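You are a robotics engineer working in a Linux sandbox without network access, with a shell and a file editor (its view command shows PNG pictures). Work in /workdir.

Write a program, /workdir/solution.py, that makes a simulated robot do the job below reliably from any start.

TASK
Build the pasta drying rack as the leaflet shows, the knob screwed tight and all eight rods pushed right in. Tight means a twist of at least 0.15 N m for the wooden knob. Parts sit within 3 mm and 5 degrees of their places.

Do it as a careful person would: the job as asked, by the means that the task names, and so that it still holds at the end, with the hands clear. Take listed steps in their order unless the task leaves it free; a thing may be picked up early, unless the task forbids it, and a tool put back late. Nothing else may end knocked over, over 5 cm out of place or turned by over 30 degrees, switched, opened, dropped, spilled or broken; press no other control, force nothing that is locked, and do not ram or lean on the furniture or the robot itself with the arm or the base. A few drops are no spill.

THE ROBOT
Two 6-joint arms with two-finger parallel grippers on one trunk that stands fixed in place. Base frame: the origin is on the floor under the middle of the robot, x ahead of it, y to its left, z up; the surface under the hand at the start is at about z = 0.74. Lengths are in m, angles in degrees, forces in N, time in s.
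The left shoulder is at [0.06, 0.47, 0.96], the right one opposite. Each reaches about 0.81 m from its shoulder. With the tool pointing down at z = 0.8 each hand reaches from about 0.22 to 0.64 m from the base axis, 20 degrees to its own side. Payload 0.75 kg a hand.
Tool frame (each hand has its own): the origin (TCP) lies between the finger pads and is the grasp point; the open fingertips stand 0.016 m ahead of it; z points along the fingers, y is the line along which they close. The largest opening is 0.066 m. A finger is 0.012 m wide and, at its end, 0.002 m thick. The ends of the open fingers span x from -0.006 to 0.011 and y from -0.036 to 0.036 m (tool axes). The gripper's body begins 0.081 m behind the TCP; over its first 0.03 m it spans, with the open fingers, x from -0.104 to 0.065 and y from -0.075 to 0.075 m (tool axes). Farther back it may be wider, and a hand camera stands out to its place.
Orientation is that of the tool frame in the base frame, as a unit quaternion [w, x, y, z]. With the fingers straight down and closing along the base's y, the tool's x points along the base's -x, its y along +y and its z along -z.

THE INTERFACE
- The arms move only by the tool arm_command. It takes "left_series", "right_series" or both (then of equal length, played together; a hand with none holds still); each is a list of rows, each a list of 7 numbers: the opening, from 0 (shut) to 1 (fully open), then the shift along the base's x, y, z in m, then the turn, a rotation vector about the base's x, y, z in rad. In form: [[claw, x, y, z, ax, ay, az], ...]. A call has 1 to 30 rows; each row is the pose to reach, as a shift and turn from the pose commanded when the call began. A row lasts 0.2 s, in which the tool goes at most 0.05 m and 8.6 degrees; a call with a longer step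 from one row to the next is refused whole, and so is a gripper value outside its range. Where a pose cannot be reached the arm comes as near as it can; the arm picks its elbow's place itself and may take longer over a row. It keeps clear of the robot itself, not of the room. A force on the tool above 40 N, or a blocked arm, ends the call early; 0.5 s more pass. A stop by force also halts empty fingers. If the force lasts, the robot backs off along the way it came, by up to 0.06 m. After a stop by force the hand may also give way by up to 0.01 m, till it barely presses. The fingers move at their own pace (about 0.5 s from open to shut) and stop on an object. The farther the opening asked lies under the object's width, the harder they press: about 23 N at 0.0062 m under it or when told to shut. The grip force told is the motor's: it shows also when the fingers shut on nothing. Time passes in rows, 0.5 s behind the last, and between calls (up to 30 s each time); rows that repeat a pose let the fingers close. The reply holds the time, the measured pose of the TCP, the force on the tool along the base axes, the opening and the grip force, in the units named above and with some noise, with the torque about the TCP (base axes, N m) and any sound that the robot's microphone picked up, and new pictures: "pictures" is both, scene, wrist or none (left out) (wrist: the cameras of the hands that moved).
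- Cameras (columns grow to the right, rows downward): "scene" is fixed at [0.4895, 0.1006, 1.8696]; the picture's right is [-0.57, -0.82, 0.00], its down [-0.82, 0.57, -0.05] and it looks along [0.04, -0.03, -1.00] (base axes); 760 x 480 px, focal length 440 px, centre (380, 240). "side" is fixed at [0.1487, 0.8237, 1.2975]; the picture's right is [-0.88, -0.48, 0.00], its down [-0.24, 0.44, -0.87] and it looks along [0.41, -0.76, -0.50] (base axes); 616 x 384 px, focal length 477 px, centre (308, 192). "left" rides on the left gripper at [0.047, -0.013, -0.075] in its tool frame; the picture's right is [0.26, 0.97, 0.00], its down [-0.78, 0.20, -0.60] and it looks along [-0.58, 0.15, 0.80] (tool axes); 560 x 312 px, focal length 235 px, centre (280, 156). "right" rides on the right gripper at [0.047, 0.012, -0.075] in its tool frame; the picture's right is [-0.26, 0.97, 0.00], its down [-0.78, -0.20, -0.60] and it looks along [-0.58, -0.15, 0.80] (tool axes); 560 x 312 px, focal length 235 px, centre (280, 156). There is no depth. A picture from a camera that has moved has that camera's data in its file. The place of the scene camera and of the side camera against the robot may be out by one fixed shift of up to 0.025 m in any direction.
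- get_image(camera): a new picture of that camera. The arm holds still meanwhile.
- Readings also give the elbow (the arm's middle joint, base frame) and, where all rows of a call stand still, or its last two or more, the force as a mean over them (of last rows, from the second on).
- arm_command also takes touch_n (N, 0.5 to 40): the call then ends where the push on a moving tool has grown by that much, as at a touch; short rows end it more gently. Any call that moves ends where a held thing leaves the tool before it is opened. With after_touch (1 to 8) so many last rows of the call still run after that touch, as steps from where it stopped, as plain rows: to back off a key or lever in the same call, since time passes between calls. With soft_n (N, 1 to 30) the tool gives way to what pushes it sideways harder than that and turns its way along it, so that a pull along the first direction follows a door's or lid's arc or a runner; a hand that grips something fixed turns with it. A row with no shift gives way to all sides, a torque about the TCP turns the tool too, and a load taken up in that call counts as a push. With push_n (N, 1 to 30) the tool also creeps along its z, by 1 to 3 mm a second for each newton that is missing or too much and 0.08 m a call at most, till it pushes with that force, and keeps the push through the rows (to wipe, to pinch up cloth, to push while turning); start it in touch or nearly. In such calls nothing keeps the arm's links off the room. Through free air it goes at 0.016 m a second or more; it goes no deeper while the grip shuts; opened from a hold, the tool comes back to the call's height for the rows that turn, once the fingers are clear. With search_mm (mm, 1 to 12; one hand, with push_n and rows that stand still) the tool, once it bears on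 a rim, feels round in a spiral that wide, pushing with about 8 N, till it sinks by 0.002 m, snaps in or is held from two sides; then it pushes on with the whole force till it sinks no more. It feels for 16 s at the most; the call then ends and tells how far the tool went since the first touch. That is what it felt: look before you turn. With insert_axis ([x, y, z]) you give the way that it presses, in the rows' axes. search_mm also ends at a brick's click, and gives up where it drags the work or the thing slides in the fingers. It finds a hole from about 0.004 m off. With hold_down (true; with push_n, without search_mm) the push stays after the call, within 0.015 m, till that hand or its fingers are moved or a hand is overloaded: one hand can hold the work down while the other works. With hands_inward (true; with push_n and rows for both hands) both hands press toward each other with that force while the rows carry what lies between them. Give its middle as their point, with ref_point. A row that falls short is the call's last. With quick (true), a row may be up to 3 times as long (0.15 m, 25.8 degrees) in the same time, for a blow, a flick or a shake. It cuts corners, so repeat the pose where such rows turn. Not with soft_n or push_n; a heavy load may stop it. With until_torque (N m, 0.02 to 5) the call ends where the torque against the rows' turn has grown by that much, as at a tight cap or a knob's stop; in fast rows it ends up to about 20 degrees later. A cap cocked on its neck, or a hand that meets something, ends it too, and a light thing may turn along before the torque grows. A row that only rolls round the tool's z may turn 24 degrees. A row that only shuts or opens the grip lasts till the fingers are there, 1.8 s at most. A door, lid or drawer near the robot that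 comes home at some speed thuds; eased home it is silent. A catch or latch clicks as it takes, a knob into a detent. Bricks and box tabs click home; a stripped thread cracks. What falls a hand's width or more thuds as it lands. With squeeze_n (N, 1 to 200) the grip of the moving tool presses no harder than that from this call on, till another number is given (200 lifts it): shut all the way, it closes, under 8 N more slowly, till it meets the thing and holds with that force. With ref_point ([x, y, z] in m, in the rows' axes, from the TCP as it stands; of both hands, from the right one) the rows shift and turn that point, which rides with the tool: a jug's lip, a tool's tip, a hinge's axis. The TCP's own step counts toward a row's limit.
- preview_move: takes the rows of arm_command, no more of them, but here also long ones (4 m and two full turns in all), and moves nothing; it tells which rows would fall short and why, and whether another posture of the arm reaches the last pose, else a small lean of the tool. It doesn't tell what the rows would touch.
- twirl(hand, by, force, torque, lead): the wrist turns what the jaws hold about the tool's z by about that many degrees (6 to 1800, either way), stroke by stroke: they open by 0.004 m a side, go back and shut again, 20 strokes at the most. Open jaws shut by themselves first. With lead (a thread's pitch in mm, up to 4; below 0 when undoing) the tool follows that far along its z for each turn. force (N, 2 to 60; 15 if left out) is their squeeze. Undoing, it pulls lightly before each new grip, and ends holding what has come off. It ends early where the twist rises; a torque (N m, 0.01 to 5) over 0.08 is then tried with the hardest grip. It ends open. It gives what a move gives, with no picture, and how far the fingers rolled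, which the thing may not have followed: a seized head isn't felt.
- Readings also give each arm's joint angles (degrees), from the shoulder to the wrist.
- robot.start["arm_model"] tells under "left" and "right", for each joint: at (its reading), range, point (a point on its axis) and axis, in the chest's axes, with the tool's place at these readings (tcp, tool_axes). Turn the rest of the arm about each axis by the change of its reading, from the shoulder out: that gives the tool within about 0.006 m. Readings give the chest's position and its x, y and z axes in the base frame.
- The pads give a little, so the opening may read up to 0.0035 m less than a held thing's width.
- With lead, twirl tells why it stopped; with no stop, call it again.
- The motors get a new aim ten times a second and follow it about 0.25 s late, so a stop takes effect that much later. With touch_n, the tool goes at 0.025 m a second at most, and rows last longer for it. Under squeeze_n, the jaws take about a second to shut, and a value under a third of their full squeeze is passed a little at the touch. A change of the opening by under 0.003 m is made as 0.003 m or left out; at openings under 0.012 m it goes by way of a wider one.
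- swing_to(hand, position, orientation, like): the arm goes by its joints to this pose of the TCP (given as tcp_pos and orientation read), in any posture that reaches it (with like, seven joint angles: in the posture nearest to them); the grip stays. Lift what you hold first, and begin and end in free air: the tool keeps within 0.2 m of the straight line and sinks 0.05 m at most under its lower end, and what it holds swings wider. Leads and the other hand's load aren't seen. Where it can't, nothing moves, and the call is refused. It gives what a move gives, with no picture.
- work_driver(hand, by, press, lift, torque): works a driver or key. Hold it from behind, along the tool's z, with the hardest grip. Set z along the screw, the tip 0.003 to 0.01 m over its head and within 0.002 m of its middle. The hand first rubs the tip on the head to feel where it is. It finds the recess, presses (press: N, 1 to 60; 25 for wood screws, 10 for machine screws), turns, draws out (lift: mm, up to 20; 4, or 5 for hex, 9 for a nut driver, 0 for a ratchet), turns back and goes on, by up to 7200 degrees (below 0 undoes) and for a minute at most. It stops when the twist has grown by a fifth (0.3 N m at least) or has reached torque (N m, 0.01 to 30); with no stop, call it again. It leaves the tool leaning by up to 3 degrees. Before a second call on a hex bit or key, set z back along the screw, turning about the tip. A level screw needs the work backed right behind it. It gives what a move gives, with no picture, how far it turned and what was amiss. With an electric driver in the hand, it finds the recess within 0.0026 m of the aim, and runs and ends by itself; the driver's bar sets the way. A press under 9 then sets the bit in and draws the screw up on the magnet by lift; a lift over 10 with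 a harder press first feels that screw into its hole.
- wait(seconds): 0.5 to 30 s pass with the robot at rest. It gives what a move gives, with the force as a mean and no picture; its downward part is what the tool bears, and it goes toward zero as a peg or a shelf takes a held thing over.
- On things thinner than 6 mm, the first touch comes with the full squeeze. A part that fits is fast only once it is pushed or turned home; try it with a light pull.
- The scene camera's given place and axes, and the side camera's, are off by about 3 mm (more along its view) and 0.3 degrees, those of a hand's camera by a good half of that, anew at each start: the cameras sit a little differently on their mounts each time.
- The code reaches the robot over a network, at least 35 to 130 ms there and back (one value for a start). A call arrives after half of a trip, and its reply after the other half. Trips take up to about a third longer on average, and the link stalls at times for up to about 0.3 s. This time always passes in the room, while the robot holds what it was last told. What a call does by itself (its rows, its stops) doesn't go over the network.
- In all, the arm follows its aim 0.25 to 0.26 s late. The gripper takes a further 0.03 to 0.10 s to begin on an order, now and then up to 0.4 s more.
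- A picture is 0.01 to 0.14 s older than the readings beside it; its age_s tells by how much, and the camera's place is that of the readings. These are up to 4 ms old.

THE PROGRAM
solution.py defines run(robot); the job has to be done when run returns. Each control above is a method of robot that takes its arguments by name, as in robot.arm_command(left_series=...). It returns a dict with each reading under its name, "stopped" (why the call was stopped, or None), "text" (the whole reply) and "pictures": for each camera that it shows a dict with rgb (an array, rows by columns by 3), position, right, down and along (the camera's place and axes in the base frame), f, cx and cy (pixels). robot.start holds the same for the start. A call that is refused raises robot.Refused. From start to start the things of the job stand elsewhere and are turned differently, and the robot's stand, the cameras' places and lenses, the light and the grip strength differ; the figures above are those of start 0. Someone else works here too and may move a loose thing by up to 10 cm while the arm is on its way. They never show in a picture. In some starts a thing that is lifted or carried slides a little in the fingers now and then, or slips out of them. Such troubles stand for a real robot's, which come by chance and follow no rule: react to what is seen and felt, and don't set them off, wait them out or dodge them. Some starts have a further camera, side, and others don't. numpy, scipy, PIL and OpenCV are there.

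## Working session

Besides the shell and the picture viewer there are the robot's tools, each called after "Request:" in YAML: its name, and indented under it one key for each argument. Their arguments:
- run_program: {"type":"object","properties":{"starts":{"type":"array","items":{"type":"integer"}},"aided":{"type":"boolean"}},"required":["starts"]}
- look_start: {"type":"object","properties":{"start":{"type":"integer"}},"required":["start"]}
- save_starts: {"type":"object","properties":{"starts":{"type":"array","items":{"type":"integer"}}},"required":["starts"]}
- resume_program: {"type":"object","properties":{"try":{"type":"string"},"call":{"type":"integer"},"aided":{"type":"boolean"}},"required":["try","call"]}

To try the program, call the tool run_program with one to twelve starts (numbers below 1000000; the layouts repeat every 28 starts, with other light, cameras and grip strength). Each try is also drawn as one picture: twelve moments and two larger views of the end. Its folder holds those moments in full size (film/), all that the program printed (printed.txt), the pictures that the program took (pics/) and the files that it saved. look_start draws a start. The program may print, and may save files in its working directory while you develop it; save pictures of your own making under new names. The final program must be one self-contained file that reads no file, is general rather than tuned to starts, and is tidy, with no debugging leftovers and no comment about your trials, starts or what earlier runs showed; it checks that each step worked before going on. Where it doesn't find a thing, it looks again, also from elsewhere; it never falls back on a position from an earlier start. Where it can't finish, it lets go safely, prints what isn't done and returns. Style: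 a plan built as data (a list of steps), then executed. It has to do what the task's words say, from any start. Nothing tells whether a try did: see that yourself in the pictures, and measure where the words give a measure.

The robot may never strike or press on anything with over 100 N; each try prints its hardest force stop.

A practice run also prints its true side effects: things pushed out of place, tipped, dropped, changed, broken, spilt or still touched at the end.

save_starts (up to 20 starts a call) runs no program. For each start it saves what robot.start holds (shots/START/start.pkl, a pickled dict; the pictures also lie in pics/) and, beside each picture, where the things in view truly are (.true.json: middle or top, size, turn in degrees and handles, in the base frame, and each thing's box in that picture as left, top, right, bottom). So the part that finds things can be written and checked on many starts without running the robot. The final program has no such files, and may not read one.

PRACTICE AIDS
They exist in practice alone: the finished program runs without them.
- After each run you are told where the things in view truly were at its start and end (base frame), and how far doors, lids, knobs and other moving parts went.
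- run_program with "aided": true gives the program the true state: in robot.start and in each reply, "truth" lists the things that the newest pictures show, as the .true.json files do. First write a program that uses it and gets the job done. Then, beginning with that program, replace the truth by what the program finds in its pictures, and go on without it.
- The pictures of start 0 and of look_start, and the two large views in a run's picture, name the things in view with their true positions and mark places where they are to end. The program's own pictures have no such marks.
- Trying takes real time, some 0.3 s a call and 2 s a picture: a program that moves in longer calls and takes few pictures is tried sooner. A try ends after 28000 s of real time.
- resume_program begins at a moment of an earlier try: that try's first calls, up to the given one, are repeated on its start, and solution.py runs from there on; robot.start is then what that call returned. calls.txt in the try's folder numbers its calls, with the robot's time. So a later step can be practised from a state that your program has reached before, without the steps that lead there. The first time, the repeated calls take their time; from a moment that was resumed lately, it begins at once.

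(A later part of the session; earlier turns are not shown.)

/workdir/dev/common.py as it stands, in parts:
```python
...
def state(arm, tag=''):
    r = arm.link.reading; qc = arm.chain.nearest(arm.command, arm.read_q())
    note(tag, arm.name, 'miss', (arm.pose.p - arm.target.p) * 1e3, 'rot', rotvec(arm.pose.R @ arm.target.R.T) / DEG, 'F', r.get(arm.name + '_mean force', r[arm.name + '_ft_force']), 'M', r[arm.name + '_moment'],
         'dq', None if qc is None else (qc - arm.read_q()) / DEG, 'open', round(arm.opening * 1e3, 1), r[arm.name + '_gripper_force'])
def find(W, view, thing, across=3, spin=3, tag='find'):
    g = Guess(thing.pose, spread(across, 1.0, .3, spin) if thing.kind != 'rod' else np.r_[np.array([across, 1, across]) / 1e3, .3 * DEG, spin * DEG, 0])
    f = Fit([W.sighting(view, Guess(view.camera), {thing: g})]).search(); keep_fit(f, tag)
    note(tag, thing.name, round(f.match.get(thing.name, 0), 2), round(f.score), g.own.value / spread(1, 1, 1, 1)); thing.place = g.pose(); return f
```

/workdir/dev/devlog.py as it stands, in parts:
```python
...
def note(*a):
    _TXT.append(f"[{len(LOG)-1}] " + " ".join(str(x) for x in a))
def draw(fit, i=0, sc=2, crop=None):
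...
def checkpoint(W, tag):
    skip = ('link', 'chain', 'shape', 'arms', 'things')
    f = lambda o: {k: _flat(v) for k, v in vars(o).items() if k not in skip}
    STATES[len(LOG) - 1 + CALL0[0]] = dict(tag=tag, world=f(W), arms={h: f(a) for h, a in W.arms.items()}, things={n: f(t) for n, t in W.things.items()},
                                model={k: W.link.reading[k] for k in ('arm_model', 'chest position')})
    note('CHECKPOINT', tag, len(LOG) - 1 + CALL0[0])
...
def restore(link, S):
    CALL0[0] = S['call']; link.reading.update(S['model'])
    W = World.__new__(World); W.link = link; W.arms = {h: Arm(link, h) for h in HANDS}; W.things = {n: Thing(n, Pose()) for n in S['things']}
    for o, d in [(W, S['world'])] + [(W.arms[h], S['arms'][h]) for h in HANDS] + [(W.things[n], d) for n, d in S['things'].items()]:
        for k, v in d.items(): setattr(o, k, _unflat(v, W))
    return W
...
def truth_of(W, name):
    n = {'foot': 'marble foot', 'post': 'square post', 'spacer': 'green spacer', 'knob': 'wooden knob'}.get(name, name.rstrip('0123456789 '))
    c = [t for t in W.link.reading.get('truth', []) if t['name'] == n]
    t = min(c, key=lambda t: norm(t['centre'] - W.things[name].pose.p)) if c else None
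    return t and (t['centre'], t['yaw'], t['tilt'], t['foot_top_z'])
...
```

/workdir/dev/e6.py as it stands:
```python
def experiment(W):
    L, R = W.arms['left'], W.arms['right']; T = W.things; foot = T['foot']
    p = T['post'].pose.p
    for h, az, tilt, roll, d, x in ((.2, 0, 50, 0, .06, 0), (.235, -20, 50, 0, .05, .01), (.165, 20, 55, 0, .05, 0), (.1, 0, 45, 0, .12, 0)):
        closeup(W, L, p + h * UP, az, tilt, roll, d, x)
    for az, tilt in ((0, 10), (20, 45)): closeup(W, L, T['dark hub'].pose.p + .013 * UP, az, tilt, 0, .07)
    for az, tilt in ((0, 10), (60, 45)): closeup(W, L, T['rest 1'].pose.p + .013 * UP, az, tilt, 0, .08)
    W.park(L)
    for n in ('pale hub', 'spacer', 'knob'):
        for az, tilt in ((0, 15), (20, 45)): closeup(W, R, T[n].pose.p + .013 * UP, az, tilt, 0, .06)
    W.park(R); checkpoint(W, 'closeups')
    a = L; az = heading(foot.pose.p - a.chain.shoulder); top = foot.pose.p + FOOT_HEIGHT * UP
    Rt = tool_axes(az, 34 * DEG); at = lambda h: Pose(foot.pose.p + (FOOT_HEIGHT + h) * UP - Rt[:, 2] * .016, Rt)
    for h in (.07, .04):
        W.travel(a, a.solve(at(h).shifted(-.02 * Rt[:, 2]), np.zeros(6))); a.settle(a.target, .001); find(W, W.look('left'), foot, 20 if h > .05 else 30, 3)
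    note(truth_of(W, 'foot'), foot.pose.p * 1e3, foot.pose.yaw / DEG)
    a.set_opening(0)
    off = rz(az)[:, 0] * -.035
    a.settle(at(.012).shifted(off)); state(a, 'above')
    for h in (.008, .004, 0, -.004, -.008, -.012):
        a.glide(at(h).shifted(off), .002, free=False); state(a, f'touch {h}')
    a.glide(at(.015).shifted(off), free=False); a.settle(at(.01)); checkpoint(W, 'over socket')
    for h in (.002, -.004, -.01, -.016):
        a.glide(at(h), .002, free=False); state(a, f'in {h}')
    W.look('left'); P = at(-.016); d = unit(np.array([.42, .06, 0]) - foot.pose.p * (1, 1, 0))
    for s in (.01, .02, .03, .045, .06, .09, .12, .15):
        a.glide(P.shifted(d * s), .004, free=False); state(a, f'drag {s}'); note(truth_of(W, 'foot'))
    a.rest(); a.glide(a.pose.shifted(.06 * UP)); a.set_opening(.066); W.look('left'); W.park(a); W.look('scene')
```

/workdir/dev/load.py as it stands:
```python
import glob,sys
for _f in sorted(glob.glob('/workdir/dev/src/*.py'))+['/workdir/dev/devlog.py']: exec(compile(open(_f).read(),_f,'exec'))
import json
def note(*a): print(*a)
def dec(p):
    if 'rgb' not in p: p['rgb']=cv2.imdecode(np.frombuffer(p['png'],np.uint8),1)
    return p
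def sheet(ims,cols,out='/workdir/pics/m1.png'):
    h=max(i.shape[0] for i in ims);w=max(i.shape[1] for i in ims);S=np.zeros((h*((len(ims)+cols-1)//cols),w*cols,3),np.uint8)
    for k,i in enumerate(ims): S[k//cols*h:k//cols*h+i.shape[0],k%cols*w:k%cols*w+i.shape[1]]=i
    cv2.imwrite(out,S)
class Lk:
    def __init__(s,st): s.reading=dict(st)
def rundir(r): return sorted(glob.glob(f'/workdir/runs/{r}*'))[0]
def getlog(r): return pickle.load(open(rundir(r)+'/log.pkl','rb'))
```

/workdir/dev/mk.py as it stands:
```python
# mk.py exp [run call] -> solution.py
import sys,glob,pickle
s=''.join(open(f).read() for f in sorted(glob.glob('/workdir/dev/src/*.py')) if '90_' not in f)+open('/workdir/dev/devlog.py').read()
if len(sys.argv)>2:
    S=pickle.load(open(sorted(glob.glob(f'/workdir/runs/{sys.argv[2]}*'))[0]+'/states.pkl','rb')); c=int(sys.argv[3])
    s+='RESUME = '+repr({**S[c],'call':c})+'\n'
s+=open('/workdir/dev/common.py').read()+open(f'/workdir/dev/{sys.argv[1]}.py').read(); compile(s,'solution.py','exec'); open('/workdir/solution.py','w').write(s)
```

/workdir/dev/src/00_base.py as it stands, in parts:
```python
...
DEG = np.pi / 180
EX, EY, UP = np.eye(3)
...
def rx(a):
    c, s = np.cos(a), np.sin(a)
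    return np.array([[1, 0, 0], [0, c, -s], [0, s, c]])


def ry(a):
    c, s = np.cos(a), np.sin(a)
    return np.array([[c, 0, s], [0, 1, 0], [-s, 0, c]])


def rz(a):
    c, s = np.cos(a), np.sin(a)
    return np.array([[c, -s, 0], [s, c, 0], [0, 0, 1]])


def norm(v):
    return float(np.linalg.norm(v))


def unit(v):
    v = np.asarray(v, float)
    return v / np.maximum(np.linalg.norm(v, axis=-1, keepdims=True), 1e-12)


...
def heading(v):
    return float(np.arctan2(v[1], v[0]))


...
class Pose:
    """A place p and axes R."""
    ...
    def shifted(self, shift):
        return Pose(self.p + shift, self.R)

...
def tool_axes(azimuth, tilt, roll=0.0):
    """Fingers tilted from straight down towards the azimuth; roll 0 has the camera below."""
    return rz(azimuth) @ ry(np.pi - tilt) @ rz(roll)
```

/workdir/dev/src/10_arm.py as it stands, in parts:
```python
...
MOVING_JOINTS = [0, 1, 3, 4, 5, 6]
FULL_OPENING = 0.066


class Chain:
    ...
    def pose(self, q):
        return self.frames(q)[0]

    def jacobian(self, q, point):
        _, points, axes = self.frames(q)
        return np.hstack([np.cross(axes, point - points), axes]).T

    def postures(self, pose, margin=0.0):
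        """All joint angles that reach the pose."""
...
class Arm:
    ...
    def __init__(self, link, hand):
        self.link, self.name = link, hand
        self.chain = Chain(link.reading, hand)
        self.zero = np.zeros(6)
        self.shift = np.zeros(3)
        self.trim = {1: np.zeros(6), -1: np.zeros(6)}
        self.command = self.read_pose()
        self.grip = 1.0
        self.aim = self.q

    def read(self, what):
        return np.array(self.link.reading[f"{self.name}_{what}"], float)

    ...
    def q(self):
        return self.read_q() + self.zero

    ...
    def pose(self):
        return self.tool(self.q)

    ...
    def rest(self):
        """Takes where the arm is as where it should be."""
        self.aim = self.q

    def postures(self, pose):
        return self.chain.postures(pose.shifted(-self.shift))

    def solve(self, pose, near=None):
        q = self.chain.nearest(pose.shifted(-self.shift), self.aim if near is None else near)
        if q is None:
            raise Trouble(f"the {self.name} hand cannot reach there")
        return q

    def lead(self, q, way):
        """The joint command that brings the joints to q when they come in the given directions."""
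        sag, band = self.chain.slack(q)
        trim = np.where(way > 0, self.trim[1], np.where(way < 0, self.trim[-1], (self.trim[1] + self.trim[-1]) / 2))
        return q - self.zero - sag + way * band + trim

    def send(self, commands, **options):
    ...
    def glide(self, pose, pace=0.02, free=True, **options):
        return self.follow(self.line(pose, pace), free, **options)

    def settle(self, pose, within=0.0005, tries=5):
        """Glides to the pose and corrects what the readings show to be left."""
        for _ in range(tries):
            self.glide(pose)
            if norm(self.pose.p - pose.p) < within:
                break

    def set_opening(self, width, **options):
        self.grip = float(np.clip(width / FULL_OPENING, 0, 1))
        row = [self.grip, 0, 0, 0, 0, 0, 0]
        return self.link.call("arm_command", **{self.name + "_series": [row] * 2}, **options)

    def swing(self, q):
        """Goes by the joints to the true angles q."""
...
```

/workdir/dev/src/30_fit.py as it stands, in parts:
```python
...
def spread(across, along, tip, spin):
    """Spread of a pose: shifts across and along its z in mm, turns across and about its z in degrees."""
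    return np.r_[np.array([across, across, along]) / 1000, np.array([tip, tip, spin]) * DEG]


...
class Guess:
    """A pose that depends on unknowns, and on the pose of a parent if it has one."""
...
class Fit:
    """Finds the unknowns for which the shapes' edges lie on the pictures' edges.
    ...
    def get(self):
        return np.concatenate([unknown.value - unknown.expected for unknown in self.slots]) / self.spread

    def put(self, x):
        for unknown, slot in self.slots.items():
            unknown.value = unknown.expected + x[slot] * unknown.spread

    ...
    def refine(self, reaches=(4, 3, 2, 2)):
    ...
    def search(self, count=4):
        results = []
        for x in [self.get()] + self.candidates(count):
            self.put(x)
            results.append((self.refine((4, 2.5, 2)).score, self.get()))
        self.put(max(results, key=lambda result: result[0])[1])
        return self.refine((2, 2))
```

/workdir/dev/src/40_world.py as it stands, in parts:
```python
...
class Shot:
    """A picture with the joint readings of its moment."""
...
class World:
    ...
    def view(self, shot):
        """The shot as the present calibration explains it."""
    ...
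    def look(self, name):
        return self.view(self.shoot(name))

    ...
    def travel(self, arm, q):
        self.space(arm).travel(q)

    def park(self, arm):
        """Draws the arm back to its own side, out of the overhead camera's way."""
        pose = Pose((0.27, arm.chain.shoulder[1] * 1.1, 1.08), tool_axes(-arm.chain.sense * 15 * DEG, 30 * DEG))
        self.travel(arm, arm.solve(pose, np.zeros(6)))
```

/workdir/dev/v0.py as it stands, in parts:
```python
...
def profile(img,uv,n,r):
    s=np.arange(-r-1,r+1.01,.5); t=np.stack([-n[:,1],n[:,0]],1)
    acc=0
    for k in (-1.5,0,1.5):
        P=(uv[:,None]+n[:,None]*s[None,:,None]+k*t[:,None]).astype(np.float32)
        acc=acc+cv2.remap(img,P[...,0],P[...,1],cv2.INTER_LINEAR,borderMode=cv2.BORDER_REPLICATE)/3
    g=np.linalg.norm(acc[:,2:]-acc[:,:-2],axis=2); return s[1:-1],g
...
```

View /workdir/pics/m1.png

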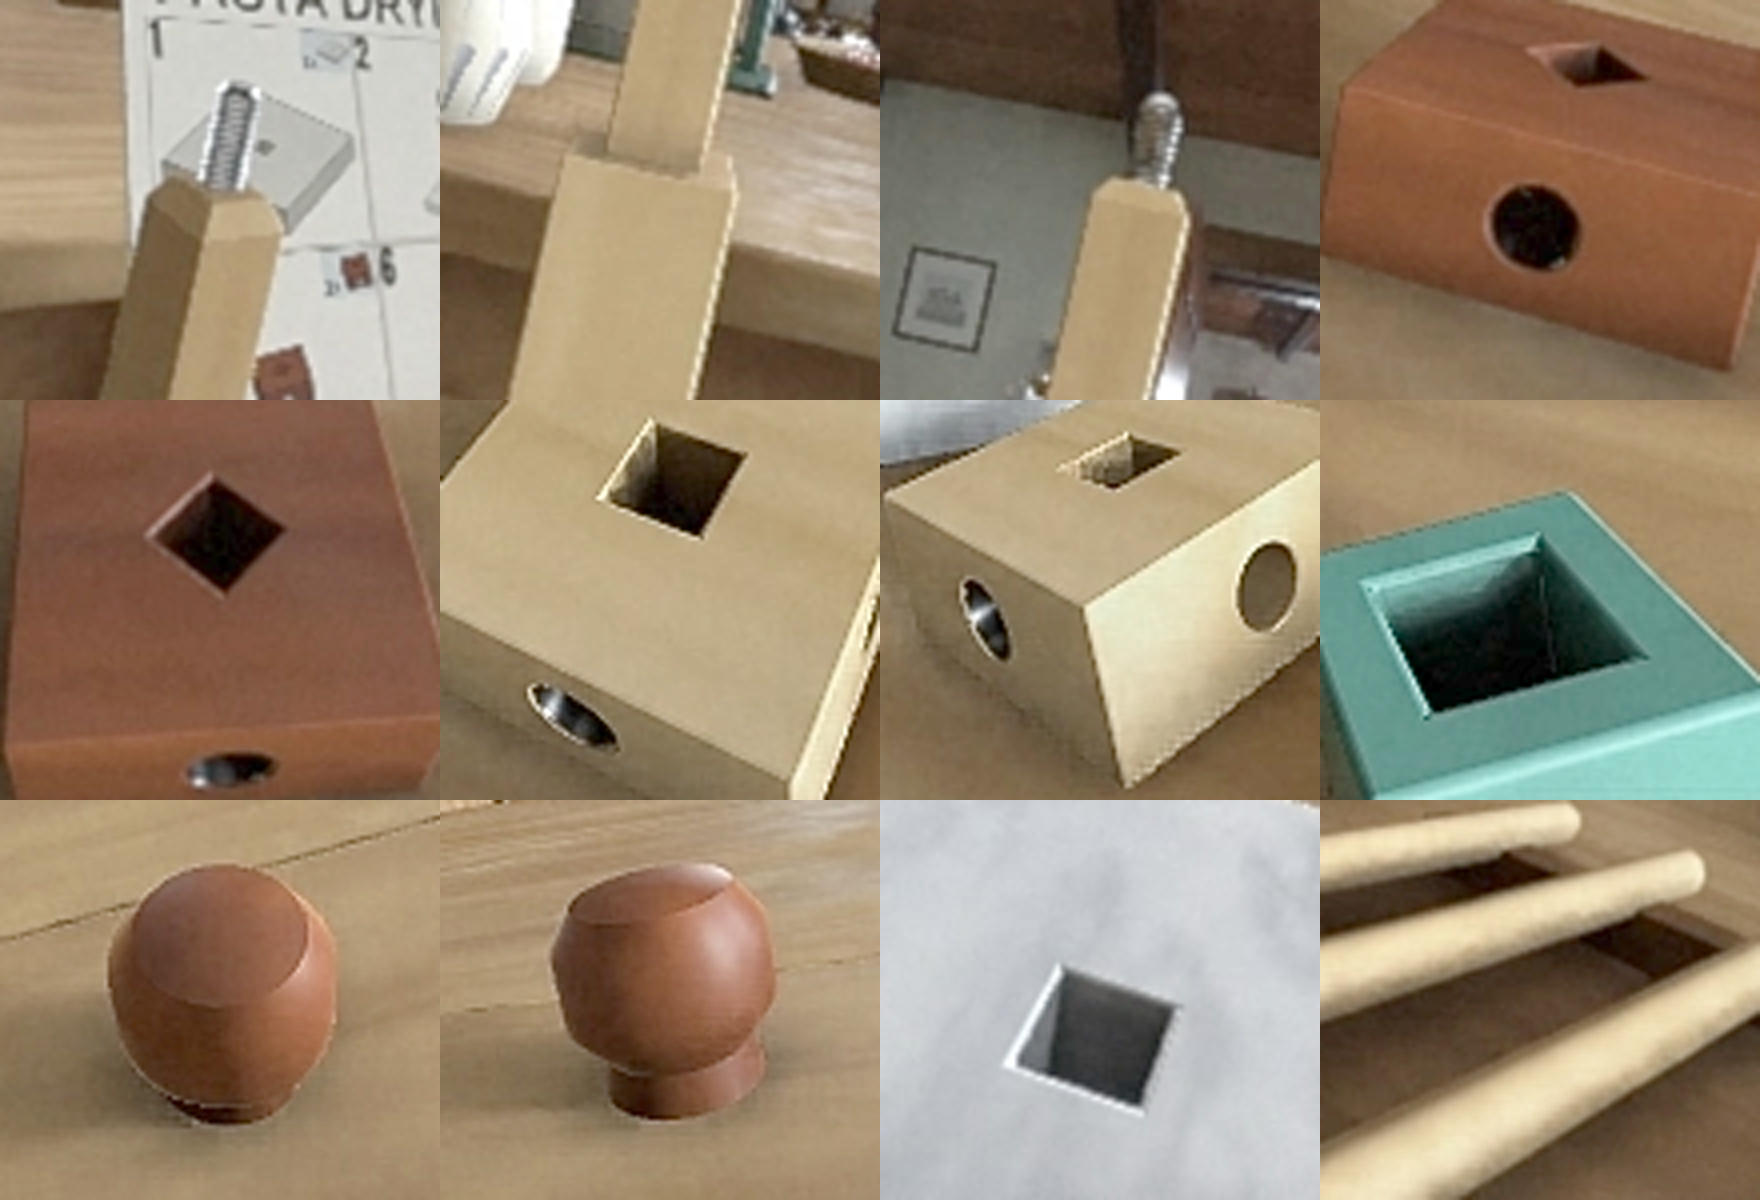

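```bash
cd /workdir; cat > dev/src/20_shapes.py <<'E'


# ---------------------------------------------------------------- what the parts look like

class Shape:
    """The edges of a thing and boxes round its bulk, in its own axes."""

    def __init__(self):
        self.edges, self.sharp = np.zeros((0, 4, 3)), np.zeros(0, bool)
        self.solids, self.bulk = [], []

    def line(self, a, b, face, other_face, sharp=True):
        """An edge between two faces; one that is not sharp shows only where it is the outline."""
        self.edges = np.append(self.edges, [[a, b, face, other_face]], 0)
        self.sharp = np.append(self.sharp, sharp)
        return self

    def fill(self, at, half, core=1.0):
        """A box round some of the bulk; its core hides what lies behind it."""
        self.bulk.append((at, np.array(half)))
        self.solids.append((at, np.array(half) * core))
        return self

    def box(self, hx, hy, low, high, at=Pose()):
        corners = [(hx, hy), (-hx, hy), (-hx, -hy), (hx, -hy)]
        sides = np.array([EY, -EX, -EY, EX]) @ at.R.T
        up = at.R[:, 2]
        for i, (a, b) in enumerate(zip(corners, corners[1:] + corners[:1])):
            self.line(at((*a, high)), at((*b, high)), sides[i], up)
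            self.line(at((*a, low)), at((*a, high)), sides[i], sides[i - 1])
            self.line(at((*a, low)), at((*b, low)), sides[i], -up)
        return self.fill(at @ Pose((0, 0, (low + high) / 2)), (hx, hy, (high - low) / 2))

    def rim(self, at, radius, corners):
        """The mouth of a hole, seen from the side that the z of 'at' points to."""
        angles = (np.arange(corners + 1) + 0.5) * 2 * np.pi / corners
        points = at(np.c_[np.cos(angles), np.sin(angles), 0 * angles] * radius / np.cos(np.pi / corners))
        for a, b in zip(points, points[1:]):
            self.line(a, b, at.R[:, 2], at.R[:, 2])
        return self

    def lathe(self, profile, facets=24):
        """A turned piece, from its radii and heights going up."""
        points = np.array([(0, 0, profile[0][1])] + [(r, 0, z) for r, z in profile] + [(0, 0, profile[-1][1])])
        normals = unit(np.cross(EY, np.diff(points, axis=0)))
        for angle, i in itertools.product(np.arange(facets) * 2 * np.pi / facets, range(1, len(profile) + 1)):
            here, before, between, after = (rz(angle + step * np.pi / facets) for step in (0, -1, 1, 2))
            self.line(here @ points[i], after @ points[i], between @ normals[i - 1], between @ normals[i],
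                      sharp=normals[i - 1] @ normals[i] < 0.7)
            if i < len(profile):
                self.line(here @ points[i], here @ points[i + 1], before @ normals[i], between @ normals[i], sharp=False)
        for (r, low), (s, high) in zip(profile, profile[1:]):
            self.solids.append((Pose((0, 0, (low + high) / 2)), np.array([0.72 * min(r, s)] * 2 + [(high - low) / 2 + 0.0003])))
        radius, low, high = points[:, 0].max(), profile[0][1], profile[-1][1]
        self.bulk.append((Pose((0, 0, (low + high) / 2)), np.array([radius, radius, (high - low) / 2])))
        return self

    def outline(self, eye, gap):
        """Points on the edges that face the eye, 'gap' radians apart, their directions, and the points per edge."""
        sight = unit(eye - self.edges[:, 0])
        one, other = (sight * self.edges[:, 2]).sum(1), (sight * self.edges[:, 3]).sum(1)
        a, b = self.edges[np.where(self.sharp, np.maximum(one, other) > 0.04, one * other < 0), :2].transpose(1, 0, 2)
        sight = eye - (a + b) / 2
        counts = np.minimum(np.linalg.norm(np.cross(b - a, sight), axis=1) / (sight ** 2).sum(1) / gap, 60)
        ends = np.cumsum(counts)
        marks = np.arange(0.5, counts.sum())
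        edge = np.searchsorted(ends, marks)
        share = (ends[edge] - marks) / counts[edge]
        return b[edge] + (a - b)[edge] * share[:, None], unit(b - a)[edge], np.maximum(counts[edge], 4)


FOOT_HALF, FOOT_HEIGHT, SOCKET_HALF = 0.075, 0.024, 0.0095
POST_HALF, TENON_HALF, TENON_LENGTH, NECK_HALF = 0.012, 0.009, 0.019, 0.008
POST_SHOULDER, NECK_TOP, STUD_TOP, STUD_RADIUS = 0.165, 0.236, 0.251, 0.003
HOLDER_HALF, HOLDER_HEIGHT = 0.04, 0.03
HUB_HALF, HUB_HEIGHT, BORE_HALF, ROD_HOLE = 0.03, 0.026, 0.0085, 0.0065
SPACER_HALF, SPACER_HEIGHT = 0.014, 0.022
KNOB_PROFILE = [(0.011, 0), (0.011, 0.007), (0.0145, 0.012), (0.016, 0.018), (0.0155, 0.024), (0.012, 0.031)]
ROD_RADIUS, ROD_LENGTH, ROD_REST_HEIGHT, ROD_PITCH = 0.006, 0.17, 0.02, 0.04


def bored(half, height, bore_turn=0.0):
    shape = Shape().box(half, half, 0, height)
    shape.rim(Pose((0, 0, height), rz(bore_turn)), BORE_HALF, 4)
    return shape.rim(Pose((0, 0, 0), rz(bore_turn) @ rx(np.pi)), BORE_HALF, 4)


def rod_hole(i):
    """The mouth of a hub's i-th hole, with z pointing out of it."""
    return Pose(R=rz(i * np.pi / 2)) @ Pose((HUB_HALF, 0, HUB_HEIGHT / 2), ry(np.pi / 2))


def hub_shape(bore_turn):
    shape = bored(HUB_HALF, HUB_HEIGHT, bore_turn)
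    for i in range(4):
        shape.rim(rod_hole(i), ROD_HOLE, 16)
    return shape


def finger_shape(opening):
    """The finger edges that the hand's own camera sees against the room."""
    shape = Shape()
    lines = np.array([[(5.8, 1.9, 23.2), (12.7, 14.7, -9.2)], [(3.7, 1.65, 20.85), (-1.7, 1.55, 20.55)],
                      [(-3.4, 1.4, 22.2), (-16.1, 4.7, -14.9)]]) / 1000
    for side, (a, b) in itertools.product((1, -1), lines + opening / 2 * EY):
        shape.line(a * (1, side, 1), b * (1, side, 1), -UP, -UP)
    return shape


FINGER_HULLS = [
    np.array([(7, 0.5, 23), (-5.5, 0.5, 23), (7, 3, 23), (-5.5, 3, 23), (20, 27, -40), (20, 5, -40),
              (-24, 6, -40), (-24, 27, -40), (-34, 6, -70), (-34, 27, -70)]) / 1000,
    np.array([(x, y, z) for x, z in ((20, -36), (24.5, -44), (24.5, -51), (21, -58), (15, -70), (0, -70))
              for y in (6, 28)]) / 1000]

SHAPES = {
    "foot": Shape().box(FOOT_HALF, FOOT_HALF, 0, FOOT_HEIGHT).rim(Pose((0, 0, FOOT_HEIGHT)), SOCKET_HALF, 4),
    "holder": Shape().box(HOLDER_HALF, HOLDER_HALF, 0, HOLDER_HEIGHT),
    "post": Shape().box(TENON_HALF, TENON_HALF, -TENON_LENGTH, 0).box(POST_HALF, POST_HALF, 0, POST_SHOULDER)
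                   .box(NECK_HALF, NECK_HALF, POST_SHOULDER, NECK_TOP)
                   .lathe([(STUD_RADIUS, NECK_TOP + 0.002), (STUD_RADIUS, STUD_TOP)], 12),
    "pale hub": hub_shape(0),
    "dark hub": hub_shape(np.pi / 4),
    "spacer": bored(SPACER_HALF, SPACER_HEIGHT),
    "knob": Shape().lathe(KNOB_PROFILE),
    "rod": Shape().lathe([(ROD_RADIUS, -ROD_LENGTH / 2), (ROD_RADIUS, ROD_LENGTH / 2)]),
    "leaflet": Shape().fill(Pose((0.1, 0, 0.15)), (0.1, 0.24, 0.15)),
    "rest": Shape().fill(Pose((0, 0, 0.002)), (0.065, 0.08, 0.002)),
}
E
cat >> dev/load.py <<'E'
def world_at(r,c):
    S=pickle.load(open(rundir(r)+'/states.pkl','rb')); L=getlog(r); lk=Lk(L[0][2]); return restore(lk,{**S[c],'call':c}),L
def view_at(W,L,i,cam=None):
    for n,k,r in L[:i+1]: W.link.reading.update(r)
    cam=cam or L[i][1].get('camera') or list(L[i][2]['pictures'])[0]
    return W.view(Shot(W,cam,dec(L[i][2]['pictures'][cam])))
E
cat > dev/dims.py <<'E'
from load import *
W,L=world_at('010',87); T=W.things
V={i:view_at(W,L,i) for i in (3,6,9,12,15,18,30,33,39,43,46,56,63)}
def post(p): return Shape().box(p[0],p[0],0,p[1]).box(p[2],p[2],p[1],p[3]).lathe([(p[4],p[3]+.002),(p[4],p[5])],12)
def hub(t):
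    def f(p):
        s=Shape().box(.03,.03,0,p[2]).rim(Pose((0,0,p[2]),rz(t)),p[0],4)
        for i in range(4): s.rim(rod_hole(i).shifted(p[3]*UP),p[1],16)
        return s
    return f
jobs=[('post',post,[.012,.165,.008,.236,.003,.251],(3,6,9,12)),('dark hub',hub(np.pi/4),[.0085,.0065,.026,0],(15,18)),('pale hub',hub(0),[.0085,.0065,.026,0],(30,33)),
('foot',lambda p:Shape().box(.075,.075,0,p[1]).rim(Pose((0,0,p[1])),p[0],4),[.0095,.024],(56,63)),
('knob',lambda p:Shape().lathe([(p[0],0),(p[0],p[1]),(p[2],p[3]),(p[4],p[5]),(p[6],p[7]),(p[8],.031)]),[.011,.007,.0145,.012,.016,.018,.0155,.024,.012],(43,46))]
ims=[]
for name,mk,p,vs in jobs:
    p=np.array(p); g=Guess(T[name].pose,spread(2,.1,.1,2 if name!='knob' else 0)); cams=[Guess(V[i].camera,spread(.8,.8,.2,.2)) for i in vs]
    def fit(p,first=False):
        sh=mk(p); f=Fit([(V[i],c,[(name,sh,g)]) for i,c in zip(vs,cams)]); f.search() if first else f.refine((3,2)); return f
    fit(p,True)
    for w in (.008 if name=='post' else .002,.002,.001):
        for j in range(len(p)):
            d=np.linspace(-1,1,17)*min(w,max(.002,abs(p[j])*.2)); sc=[]
            x0=fit(p).get()
            for e in d:
                f=fit(p+e*np.eye(len(p))[j]); sc.append(f.score); f.put(x0)
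            sc=np.array(sc); wt=np.exp((sc-sc.max())/.7); p[j]+=wt@d/wt.sum()
    f=fit(p); print(name,p*1e3,f.match,g.own.value/spread(1,1,1,1))
    ims+=[draw(f,i,3,(380,520 if name=='post' else 330)) for i in range(len(vs))]
sheet(ims,4)
E
python3 dev/dims.py
```

```text
post [ 12.   165.02   6.94 236.9    2.31 251.1 ] {np.str_('post'): 0.7117598900555137} [ 0.44 -0.02  0.04 -0.03  0.03  1.98]
dark hub [ 7.94  6.05 27.    0.31] {np.str_('dark hub'): 0.7693702819044235} [ 1.24  2.72 -0.01 -0.07  0.02  0.57]
pale hub [ 7.86  6.29 26.09  0.06] {np.str_('pale hub'): 0.8336951628968834} [-0.83  0.36  0.    0.08 -0.12 -0.57]
foot [ 9.34 24.3 ] {np.str_('foot'): 0.9416339606009916} [-0.37  0.67  0.    0.05 -0.01  0.07]
knob [ 8.85  6.95 14.64 11.99 15.85 17.09 16.02 24.64 11.9 ] {np.str_('knob'): 0.7101727083736695} [ 0.33  1.92 -0.01  0.02  0.02  0.  ]
```

View /workdir/pics/m1.png

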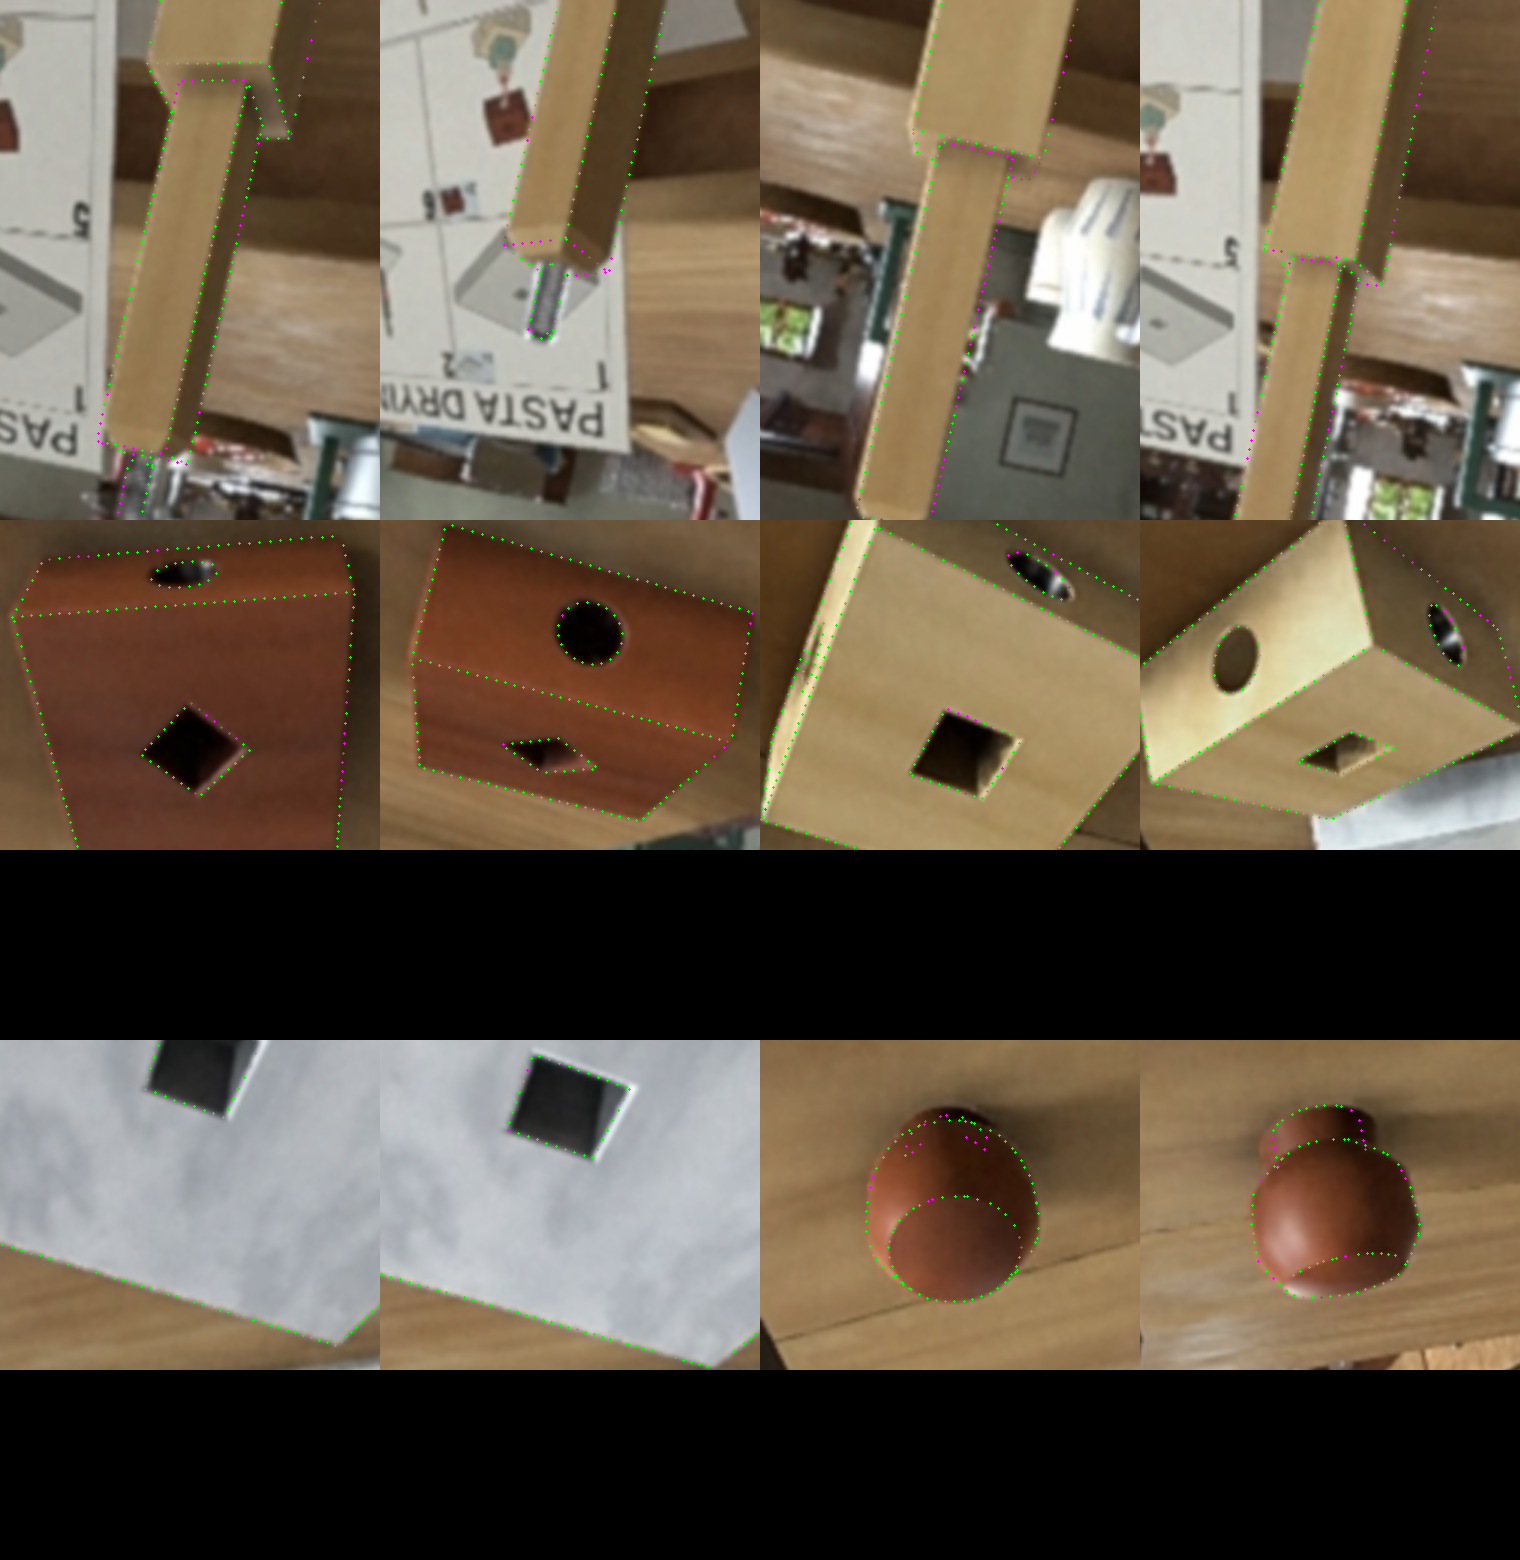

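```bash
cd /workdir; python3 - <<'E'
p='dev/src/20_shapes.py'; s=open(p).read()
s=s.replace('''    def box(self, hx, hy, low, high, at=Pose()):
        corners''','''    def box(self, hx, hy, low, high, at=Pose()):
        self.fill(at @ Pose((0, 0, (low + high) / 2)), (hx, hy, (high - low) / 2))
        hx, hy = hx - BEVEL, hy - BEVEL
        corners''')
s=s.replace('''        return self.fill(at @ Pose((0, 0, (low + high) / 2)), (hx, hy, (high - low) / 2))

    def rim''','''        return self

    def rim''')
s=s.replace("class Shape:","BEVEL = 0.0002\n\n\nclass Shape:")
s=s.replace("0.075, 0.024, 0.0095","0.075, 0.024, 0.0094").replace("0.012, 0.009, 0.019, 0.008","0.012, 0.009, 0.019, 0.007").replace("0.165, 0.236, 0.251, 0.003","0.165, 0.236, 0.251, 0.0024")
s=s.replace("0.03, 0.026, 0.0085, 0.0065","0.03, 0.026, 0.0078, 0.0063")
s=s.replace("[(0.011, 0), (0.011, 0.007), (0.0145, 0.012), (0.016, 0.018), (0.0155, 0.024), (0.012, 0.031)]","[(0.0102, 0), (0.0102, 0.007), (0.0146, 0.012), (0.0159, 0.017), (0.016, 0.0243), (0.0119, 0.031)]")
open(p,'w').write(s)
p='dev/src/10_arm.py'; s=open(p).read()
s=s.replace("FULL_OPENING = 0.066\n","FULL_OPENING = 0.066\nSTIFFNESS = np.array([600, 265, 227, 12, 37, 12])\n")
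s=s.replace("        self.grip = 1.0\n","        self.grip = 1.0\n        self.force = np.zeros(3)\n")
s=s.replace('''        return q - self.zero - sag + way * band + trim
''','''        strain = self.force @ self.chain.jacobian(q, self.chain.pose(q).p)[:3] / STIFFNESS if self.force.any() else 0
        return q - self.zero - sag + way * band + trim + strain
''')
open(p,'w').write(s)
p='dev/common.py'; s=open(p).read()
s=s.replace("r.get(arm.name + '_mean force', r[arm.name + '_ft_force'])","r[arm.name + '_ft_force']"); open(p,'w').write(s)
E
cat > dev/e7.py <<'E'
def experiment(W):
    L, R = W.arms['left'], W.arms['right']; T = W.things; foot = T['foot']
    for a in (L, R):
        a.force = np.zeros(3); a.trim = {1: np.zeros(6), -1: np.zeros(6)}; a.swing(a.aim)
    def steep(a, p):
        az = heading(p - a.chain.shoulder)
        for tilt in range(0, 60, 1):
            Rt = tool_axes(az, tilt * DEG); P = Pose(p - Rt[:, 2] * .02, Rt); qs = [q for q in a.postures(P) if abs(q[3]) < 1 and q[2] > 38 * DEG]
            if qs: return P
    for a, d, N in ((L, rz(135 * DEG)[:, 0], 12), (R, rz(135 * DEG)[:, 0], 10), (L, rz(-135 * DEG)[:, 0], 10)):
        a.set_opening(.066)
        P = steep(a, foot.pose.p + FOOT_HEIGHT * UP); note('tilt', 180 - P.lean / DEG)
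        W.travel(a, a.solve(P.shifted(-.06 * P.R[:, 2] + .01 * UP), np.zeros(6))); a.settle(a.target, .001); state(a, 'stand'); find(W, W.look(a.name), foot, 15, 5)
        P = steep(a, foot.pose.p + FOOT_HEIGHT * UP); a.set_opening(0)
        a.settle(P.shifted(-.012 * P.R[:, 2])); state(a, 'above')
        P = P.shifted(.008 * P.R[:, 2]); a.glide(P, .003, free=False); state(a, 'in')
        for n in (.5, 1):
            a.force = -N * n * UP; a.glide(P, free=False); state(a, f'press {n*N}')
        for n in (5, 10):
            a.force = -N * UP + n * d; a.glide(P, free=False); state(a, f'pull {n}'); note(truth_of(W, 'foot'))
        for s in (.01, .02, .04, .06):
            a.glide(P.shifted(d * s), .004, free=False); state(a, f'drag {s}'); note(truth_of(W, 'foot'))
        a.force = np.zeros(3); a.rest(); a.glide(a.pose, free=False); foot.place = foot.place.shifted(d * .05); a.glide(a.pose.shifted(-.06 * P.R[:, 2])); a.set_opening(.066)
        find(W, W.look(a.name), foot, 25, 8); W.park(a)
    checkpoint(W, 'dragged')
E
python3 dev/mk.py e7 010 87
```

```text
(no output)
```

Request:
resume_program:
  try: "010_start3"
  call: 87
  aided: true

```text
start 3: the program ran to its end; ended at 319 s after 46 calls; force stops 0; side effects: sp base is still touched; picture: runs/011_start3/film.png
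truly, at the start (base frame, m): marble foot middle [0.565, 0.004, 0.752], turned 44.0 degrees; square post middle [0.641, 0.239, 0.886], turned -85.0 degrees; pale hub middle [0.498, -0.156, 0.753], turned -96.0 degrees; green spacer middle [0.405, -0.161, 0.751], turned -121.0 degrees; dark hub middle [0.463, 0.453, 0.753], turned -73.0 degrees; rod middle [0.392, 0.307, 0.76], turned -92.0 degrees; rod middle [0.391, 0.267, 0.76], turned -92.0 degrees; rod middle [0.39, 0.227, 0.76], turned -92.0 degrees; rod middle [0.389, 0.187, 0.76], turned -92.0 degrees; rod middle [0.526, -0.274, 0.76], turned -80.0 degrees; rod middle [0.533, -0.313, 0.76], turned -80.0 degrees; rod middle [0.541, -0.353, 0.76], turned -80.0 degrees; rod middle [0.548, -0.392, 0.76], turned -80.0 degrees; wooden knob middle [0.701, -0.498, 0.755], turned 122.0 degrees; rod rest middle [0.391, 0.247, 0.749], turned -92.0 degrees; rod rest middle [0.537, -0.333, 0.749], turned -80.0 degrees
truly, at the end (base frame, m): marble foot middle [0.511, 0.052, 0.752], turned 47.0 degrees; square post middle [0.641, 0.239, 0.886], turned -85.0 degrees; pale hub middle [0.498, -0.156, 0.753], turned -96.0 degrees; green spacer middle [0.379, -0.229, 0.751], turned -122.0 degrees; dark hub middle [0.463, 0.453, 0.753], turned -73.0 degrees; rod middle [0.392, 0.307, 0.76], turned -92.0 degrees; rod middle [0.391, 0.267, 0.76], turned -92.0 degrees; rod middle [0.39, 0.227, 0.76], turned -92.0 degrees; rod middle [0.389, 0.187, 0.76], turned -92.0 degrees; rod middle [0.526, -0.274, 0.76], turned -80.0 degrees; rod middle [0.533, -0.313, 0.76], turned -80.0 degrees; rod middle [0.541, -0.353, 0.76], turned -80.0 degrees; rod middle [0.548, -0.392, 0.76], turned -80.0 degrees; wooden knob middle [0.701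, -0.498, 0.755], turned 122.0 degrees; rod rest middle [0.391, 0.247, 0.749], turned -92.0 degrees; post holder middle [0.641, 0.239, 0.755], turned -85.0 degrees

  File "solution.py", line 1247, in experiment
    a.glide(P.shifted(d * s), .004, free=False); state(a, f'drag {s}'); note(truth_of(W, 'foot'))
    ~~~~~~~^^^^^^^^^^^^^^^^^^^^^^^^^^^^^^^^^^^^
  File "solution.py", line 307, in glide
    return self.follow(self.line(pose, pace), free, **options)
                       ~~~~~~~~~^^^^^^^^^^^^
  File "solution.py", line 302, in line
    q = self.solve(begin.towards(pose, (i + 1) / count), q)
  File "solution.py", line 249, in solve
    raise Trouble(f"the {self.name} hand cannot reach there")
<run_path>.Trouble: the right hand cannot reach there
```

```bash
cd /workdir; for d in runs/011*; do echo $d; cut -c1-200 $d/notes.txt | sed 's/ open.*//' ; done
```

```text
runs/011_start3
[3] tilt 28.0
[6] stand left miss [0.52 0.06 0.16] rot [0.12 0.06 0.22] F [6.0, -5.1, 0.0] M [0.08, 0.18, -0.03] dq [-0.01 -1.94 -0.05  0.15 -0.32 -0.21]
[7] find foot 0.96 99 [-0.25  1.07  0.5   0.14  0.    0.07]
[13] above left miss [ 0.6  -0.05  1.69] rot [0.16 0.1  0.11] F [-10.5, 10.9, -0.2] M [-0.14, -0.29, -0.03] dq [ 0.01 -1.79  0.15  0.16 -0.72 -0.1 ]
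[14] in left miss [ 0.92 -0.7   1.69] rot [-0.23 -0.19  0.14] F [-7.3, 7.7, -0.9] M [-0.22, -0.32, -0.06] dq [ 0.01 -1.67 -0.26  0.07 -0.03 -0.16]
[15] press 6.0 left miss [ 0.6  -0.39  1.89] rot [-0.01 -0.15  0.01] F [1.3, 0.4, 1.5] M [-0.34, -0.28, -0.05] dq [-0.01 -0.79  0.43  0.17  0.53 -0.06]
[16] press 12 left miss [ 0.39 -0.28  1.9 ] rot [ 0.05 -0.15 -0.09] F [22.4, -21.3, 6.3] M [-0.01, 0.07, -0.02] dq [-0.01  0.16  0.9   0.18  1.38  0.04]
[17] pull 5 left miss [-3.3   3.15  1.64] rot [ 1.19  1.08 -0.22] F [1.9, -0.6, 7.8] M [-0.3, -0.45, -0.01] dq [-0.    0.49  1.39 -0.04  0.76  0.24]
[17] ([0.561, 0.008, 0.752], 45.0, 0, [0.74, 0.764])
[18] pull 10 left miss [-4.61  4.32  1.82] rot [ 1.53  1.45 -0.22] F [21.4, -19.7, 9.2] M [-0.29, -0.24, -0.06] dq [-0.02  0.87  1.53 -0.17  1.64  0.24]
[18] ([0.56, 0.009, 0.752], 45.0, 0, [0.74, 0.764])
[19] drag 0.01 left miss [-7.34  6.48  1.7 ] rot [ 2.2   1.97 -0.23] F [7.1, -7.0, 13.6] M [-0.07, -0.18, 0.04] dq [-0.09  1.29  0.96  0.04  0.99  0.11]
[19] ([0.55, 0.018, 0.752], 45.0, 0, [0.74, 0.764])
[20] drag 0.02 left miss [-7.82  6.97  1.82] rot [ 2.4   2.11 -0.3 ] F [6.8, -6.5, 15.6] M [0.05, -0.14, -0.01] dq [-0.09  1.3   1.11  0.07  0.64  0.17]
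[20] ([0.542, 0.026, 0.752], 45.0, 0, [0.74, 0.764])
[21] drag 0.04 left miss [-7.74  6.95  1.74] rot [ 2.21  2.23 -0.37] F [12.3, -12.5, 14.2] M [0.28, 0.17, 0.01] dq [-0.01  1.31  1.17 -0.28  0.67  0.47]
[21] ([0.528, 0.04, 0.752], 46.0, 0, [0.74, 0.764])
[22] drag 0.06 left miss [-7.24  6.57  1.51] rot [2.05 2.32 0.08] F [11.2, -11.5, 16.5] M [0.08, 0.21, 0.03] dq [-0.01  1.2   1.43 -0.21  0.59 -0.06]
[22] ([0.514, 0.054, 0.752], 47.0, 0, [0.74, 0.764])
[26] find foot 0.94 95 [-0.99 22.9   0.07  0.04 -0.04  2.14]
[29] tilt 30.0
[32] stand right miss [-0.44  0.56  0.33] rot [0.02 0.09 0.1 ] F [2.0, 4.1, -1.2] M [0.04, 0.01, -0.04] dq [-0.03 -1.88 -0.12 -0.14 -0.26  0.14]
[33] find foot 0.96 91 [-1.14 -1.49 -0.76 -0.01 -0.04 -0.01]
[39] above right miss [-1.02 -1.36 -2.8 ] rot [-0.21  0.11  0.03] F [-6.5, -8.9, -0.9] M [0.25, -0.08, 0.0] dq [-0.01 -1.62 -1.14  0.12  0.2  -0.07]
[40] in right miss [1.17 1.43 0.27] rot [ 0.37 -0.32 -0.05] F [16.8, 19.6, -1.1] M [-0.15, 0.19, 0.01] dq [-0.02 -1.97 -0.22  0.13  0.29 -0.17]
[41] press 5.0 right miss [0.82 0.99 0.45] rot [ 0.34 -0.29 -0.05] F [17.6, 20.0, 0.8] M [0.0, 0.09, -0.02] dq [-0.02 -0.99 -0.16  0.14  1.2  -0.17]
[42] press 10 right miss [-1.21 -1.25  0.64] rot [-0.52  0.45 -0.04] F [0.9, -1.3, 4.6] M [0.37, -0.25, 0.0] dq [-0.03 -0.23  0.71  0.14  0.42 -0.17]
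[43] pull 5 right miss [-1.52 -1.27  0.43] rot [ 1.18  2.38 -1.11] F [17.8, 12.9, 8.6] M [-0.32, 0.14, 0.05] dq [ 0.87 -0.13  0.39  0.99  0.52 -0.07]
[43] ([0.511, 0.052, 0.752], 47.0, 0, [0.74, 0.764])
[44] pull 10 right miss [-4.36  1.85  0.9 ] rot [ 3.37  4.62 -1.77] F [11.5, 3.1, 7.2] M [-0.34, -0.06, 0.07] dq [ 1.6  -0.11  0.2   1.02  0.68  0.53]
[44] ([0.511, 0.052, 0.752], 47.0, 0, [0.74, 0.764])
[45] drag 0.01 right miss [ 2.86 -5.17  0.78] rot [ 3.11  4.86 -2.65] F [19.1, 7.4, 9.3] M [-0.46, 0.08, 0.06] dq [ 2.44 -0.2   0.47  1.2   0.13  0.39]
[45] ([0.511, 0.052, 0.752], 47.0, 0, [0.74, 0.764])
[46] drag 0.02 right miss [ 10.01 -12.16   0.65] rot [ 2.76  4.85 -3.11] F [18.5, 0.1, 12.8] M [-0.4, 0.24, 0.12] dq [ 3.26 -0.13  0.39  1.39 -0.16  0.72]
[46] ([0.511, 0.052, 0.752], 47.0, 0, [0.74, 0.764])
[46] Traceback (most recent call last):
  File "solution.py", line 1200, in run
    experiment(restore(link, RESUME) if RESUME else World(link))
    ~~~~~~~~~~^^^^^^^^^^^^^^^^^^^^^^^^^^^^^^^^^^^^^^^^^^^^^^^^^^
  File "solution.py", line 1247, in experiment
    a.glide(P.shifted(d * s), .004, free=False); state(a, f'drag {s}'); note(truth_of(W, 'foot'))
    ~~~~~~~^^^^^^^^^^^^^^^^^^^^^^^^^^^^^^^^^^^^
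  File "solution.py", line 307, in glide
    return self.follow(self.line(pose, pace), free, **options)
                       ~~~~~~~~~^^^^^^^^^^^^
  File "solution.py", line 302, in line
    q = self.solve(begin.towards(pose, (i + 1) / count), q)
  File "solution.py", line 249, in solve
    raise Trouble(f"the {self.name} hand cannot reach there")
<run_path>.Trouble: the right hand cannot reach there

[46] real 126 cpu 2 sim 319.1
```

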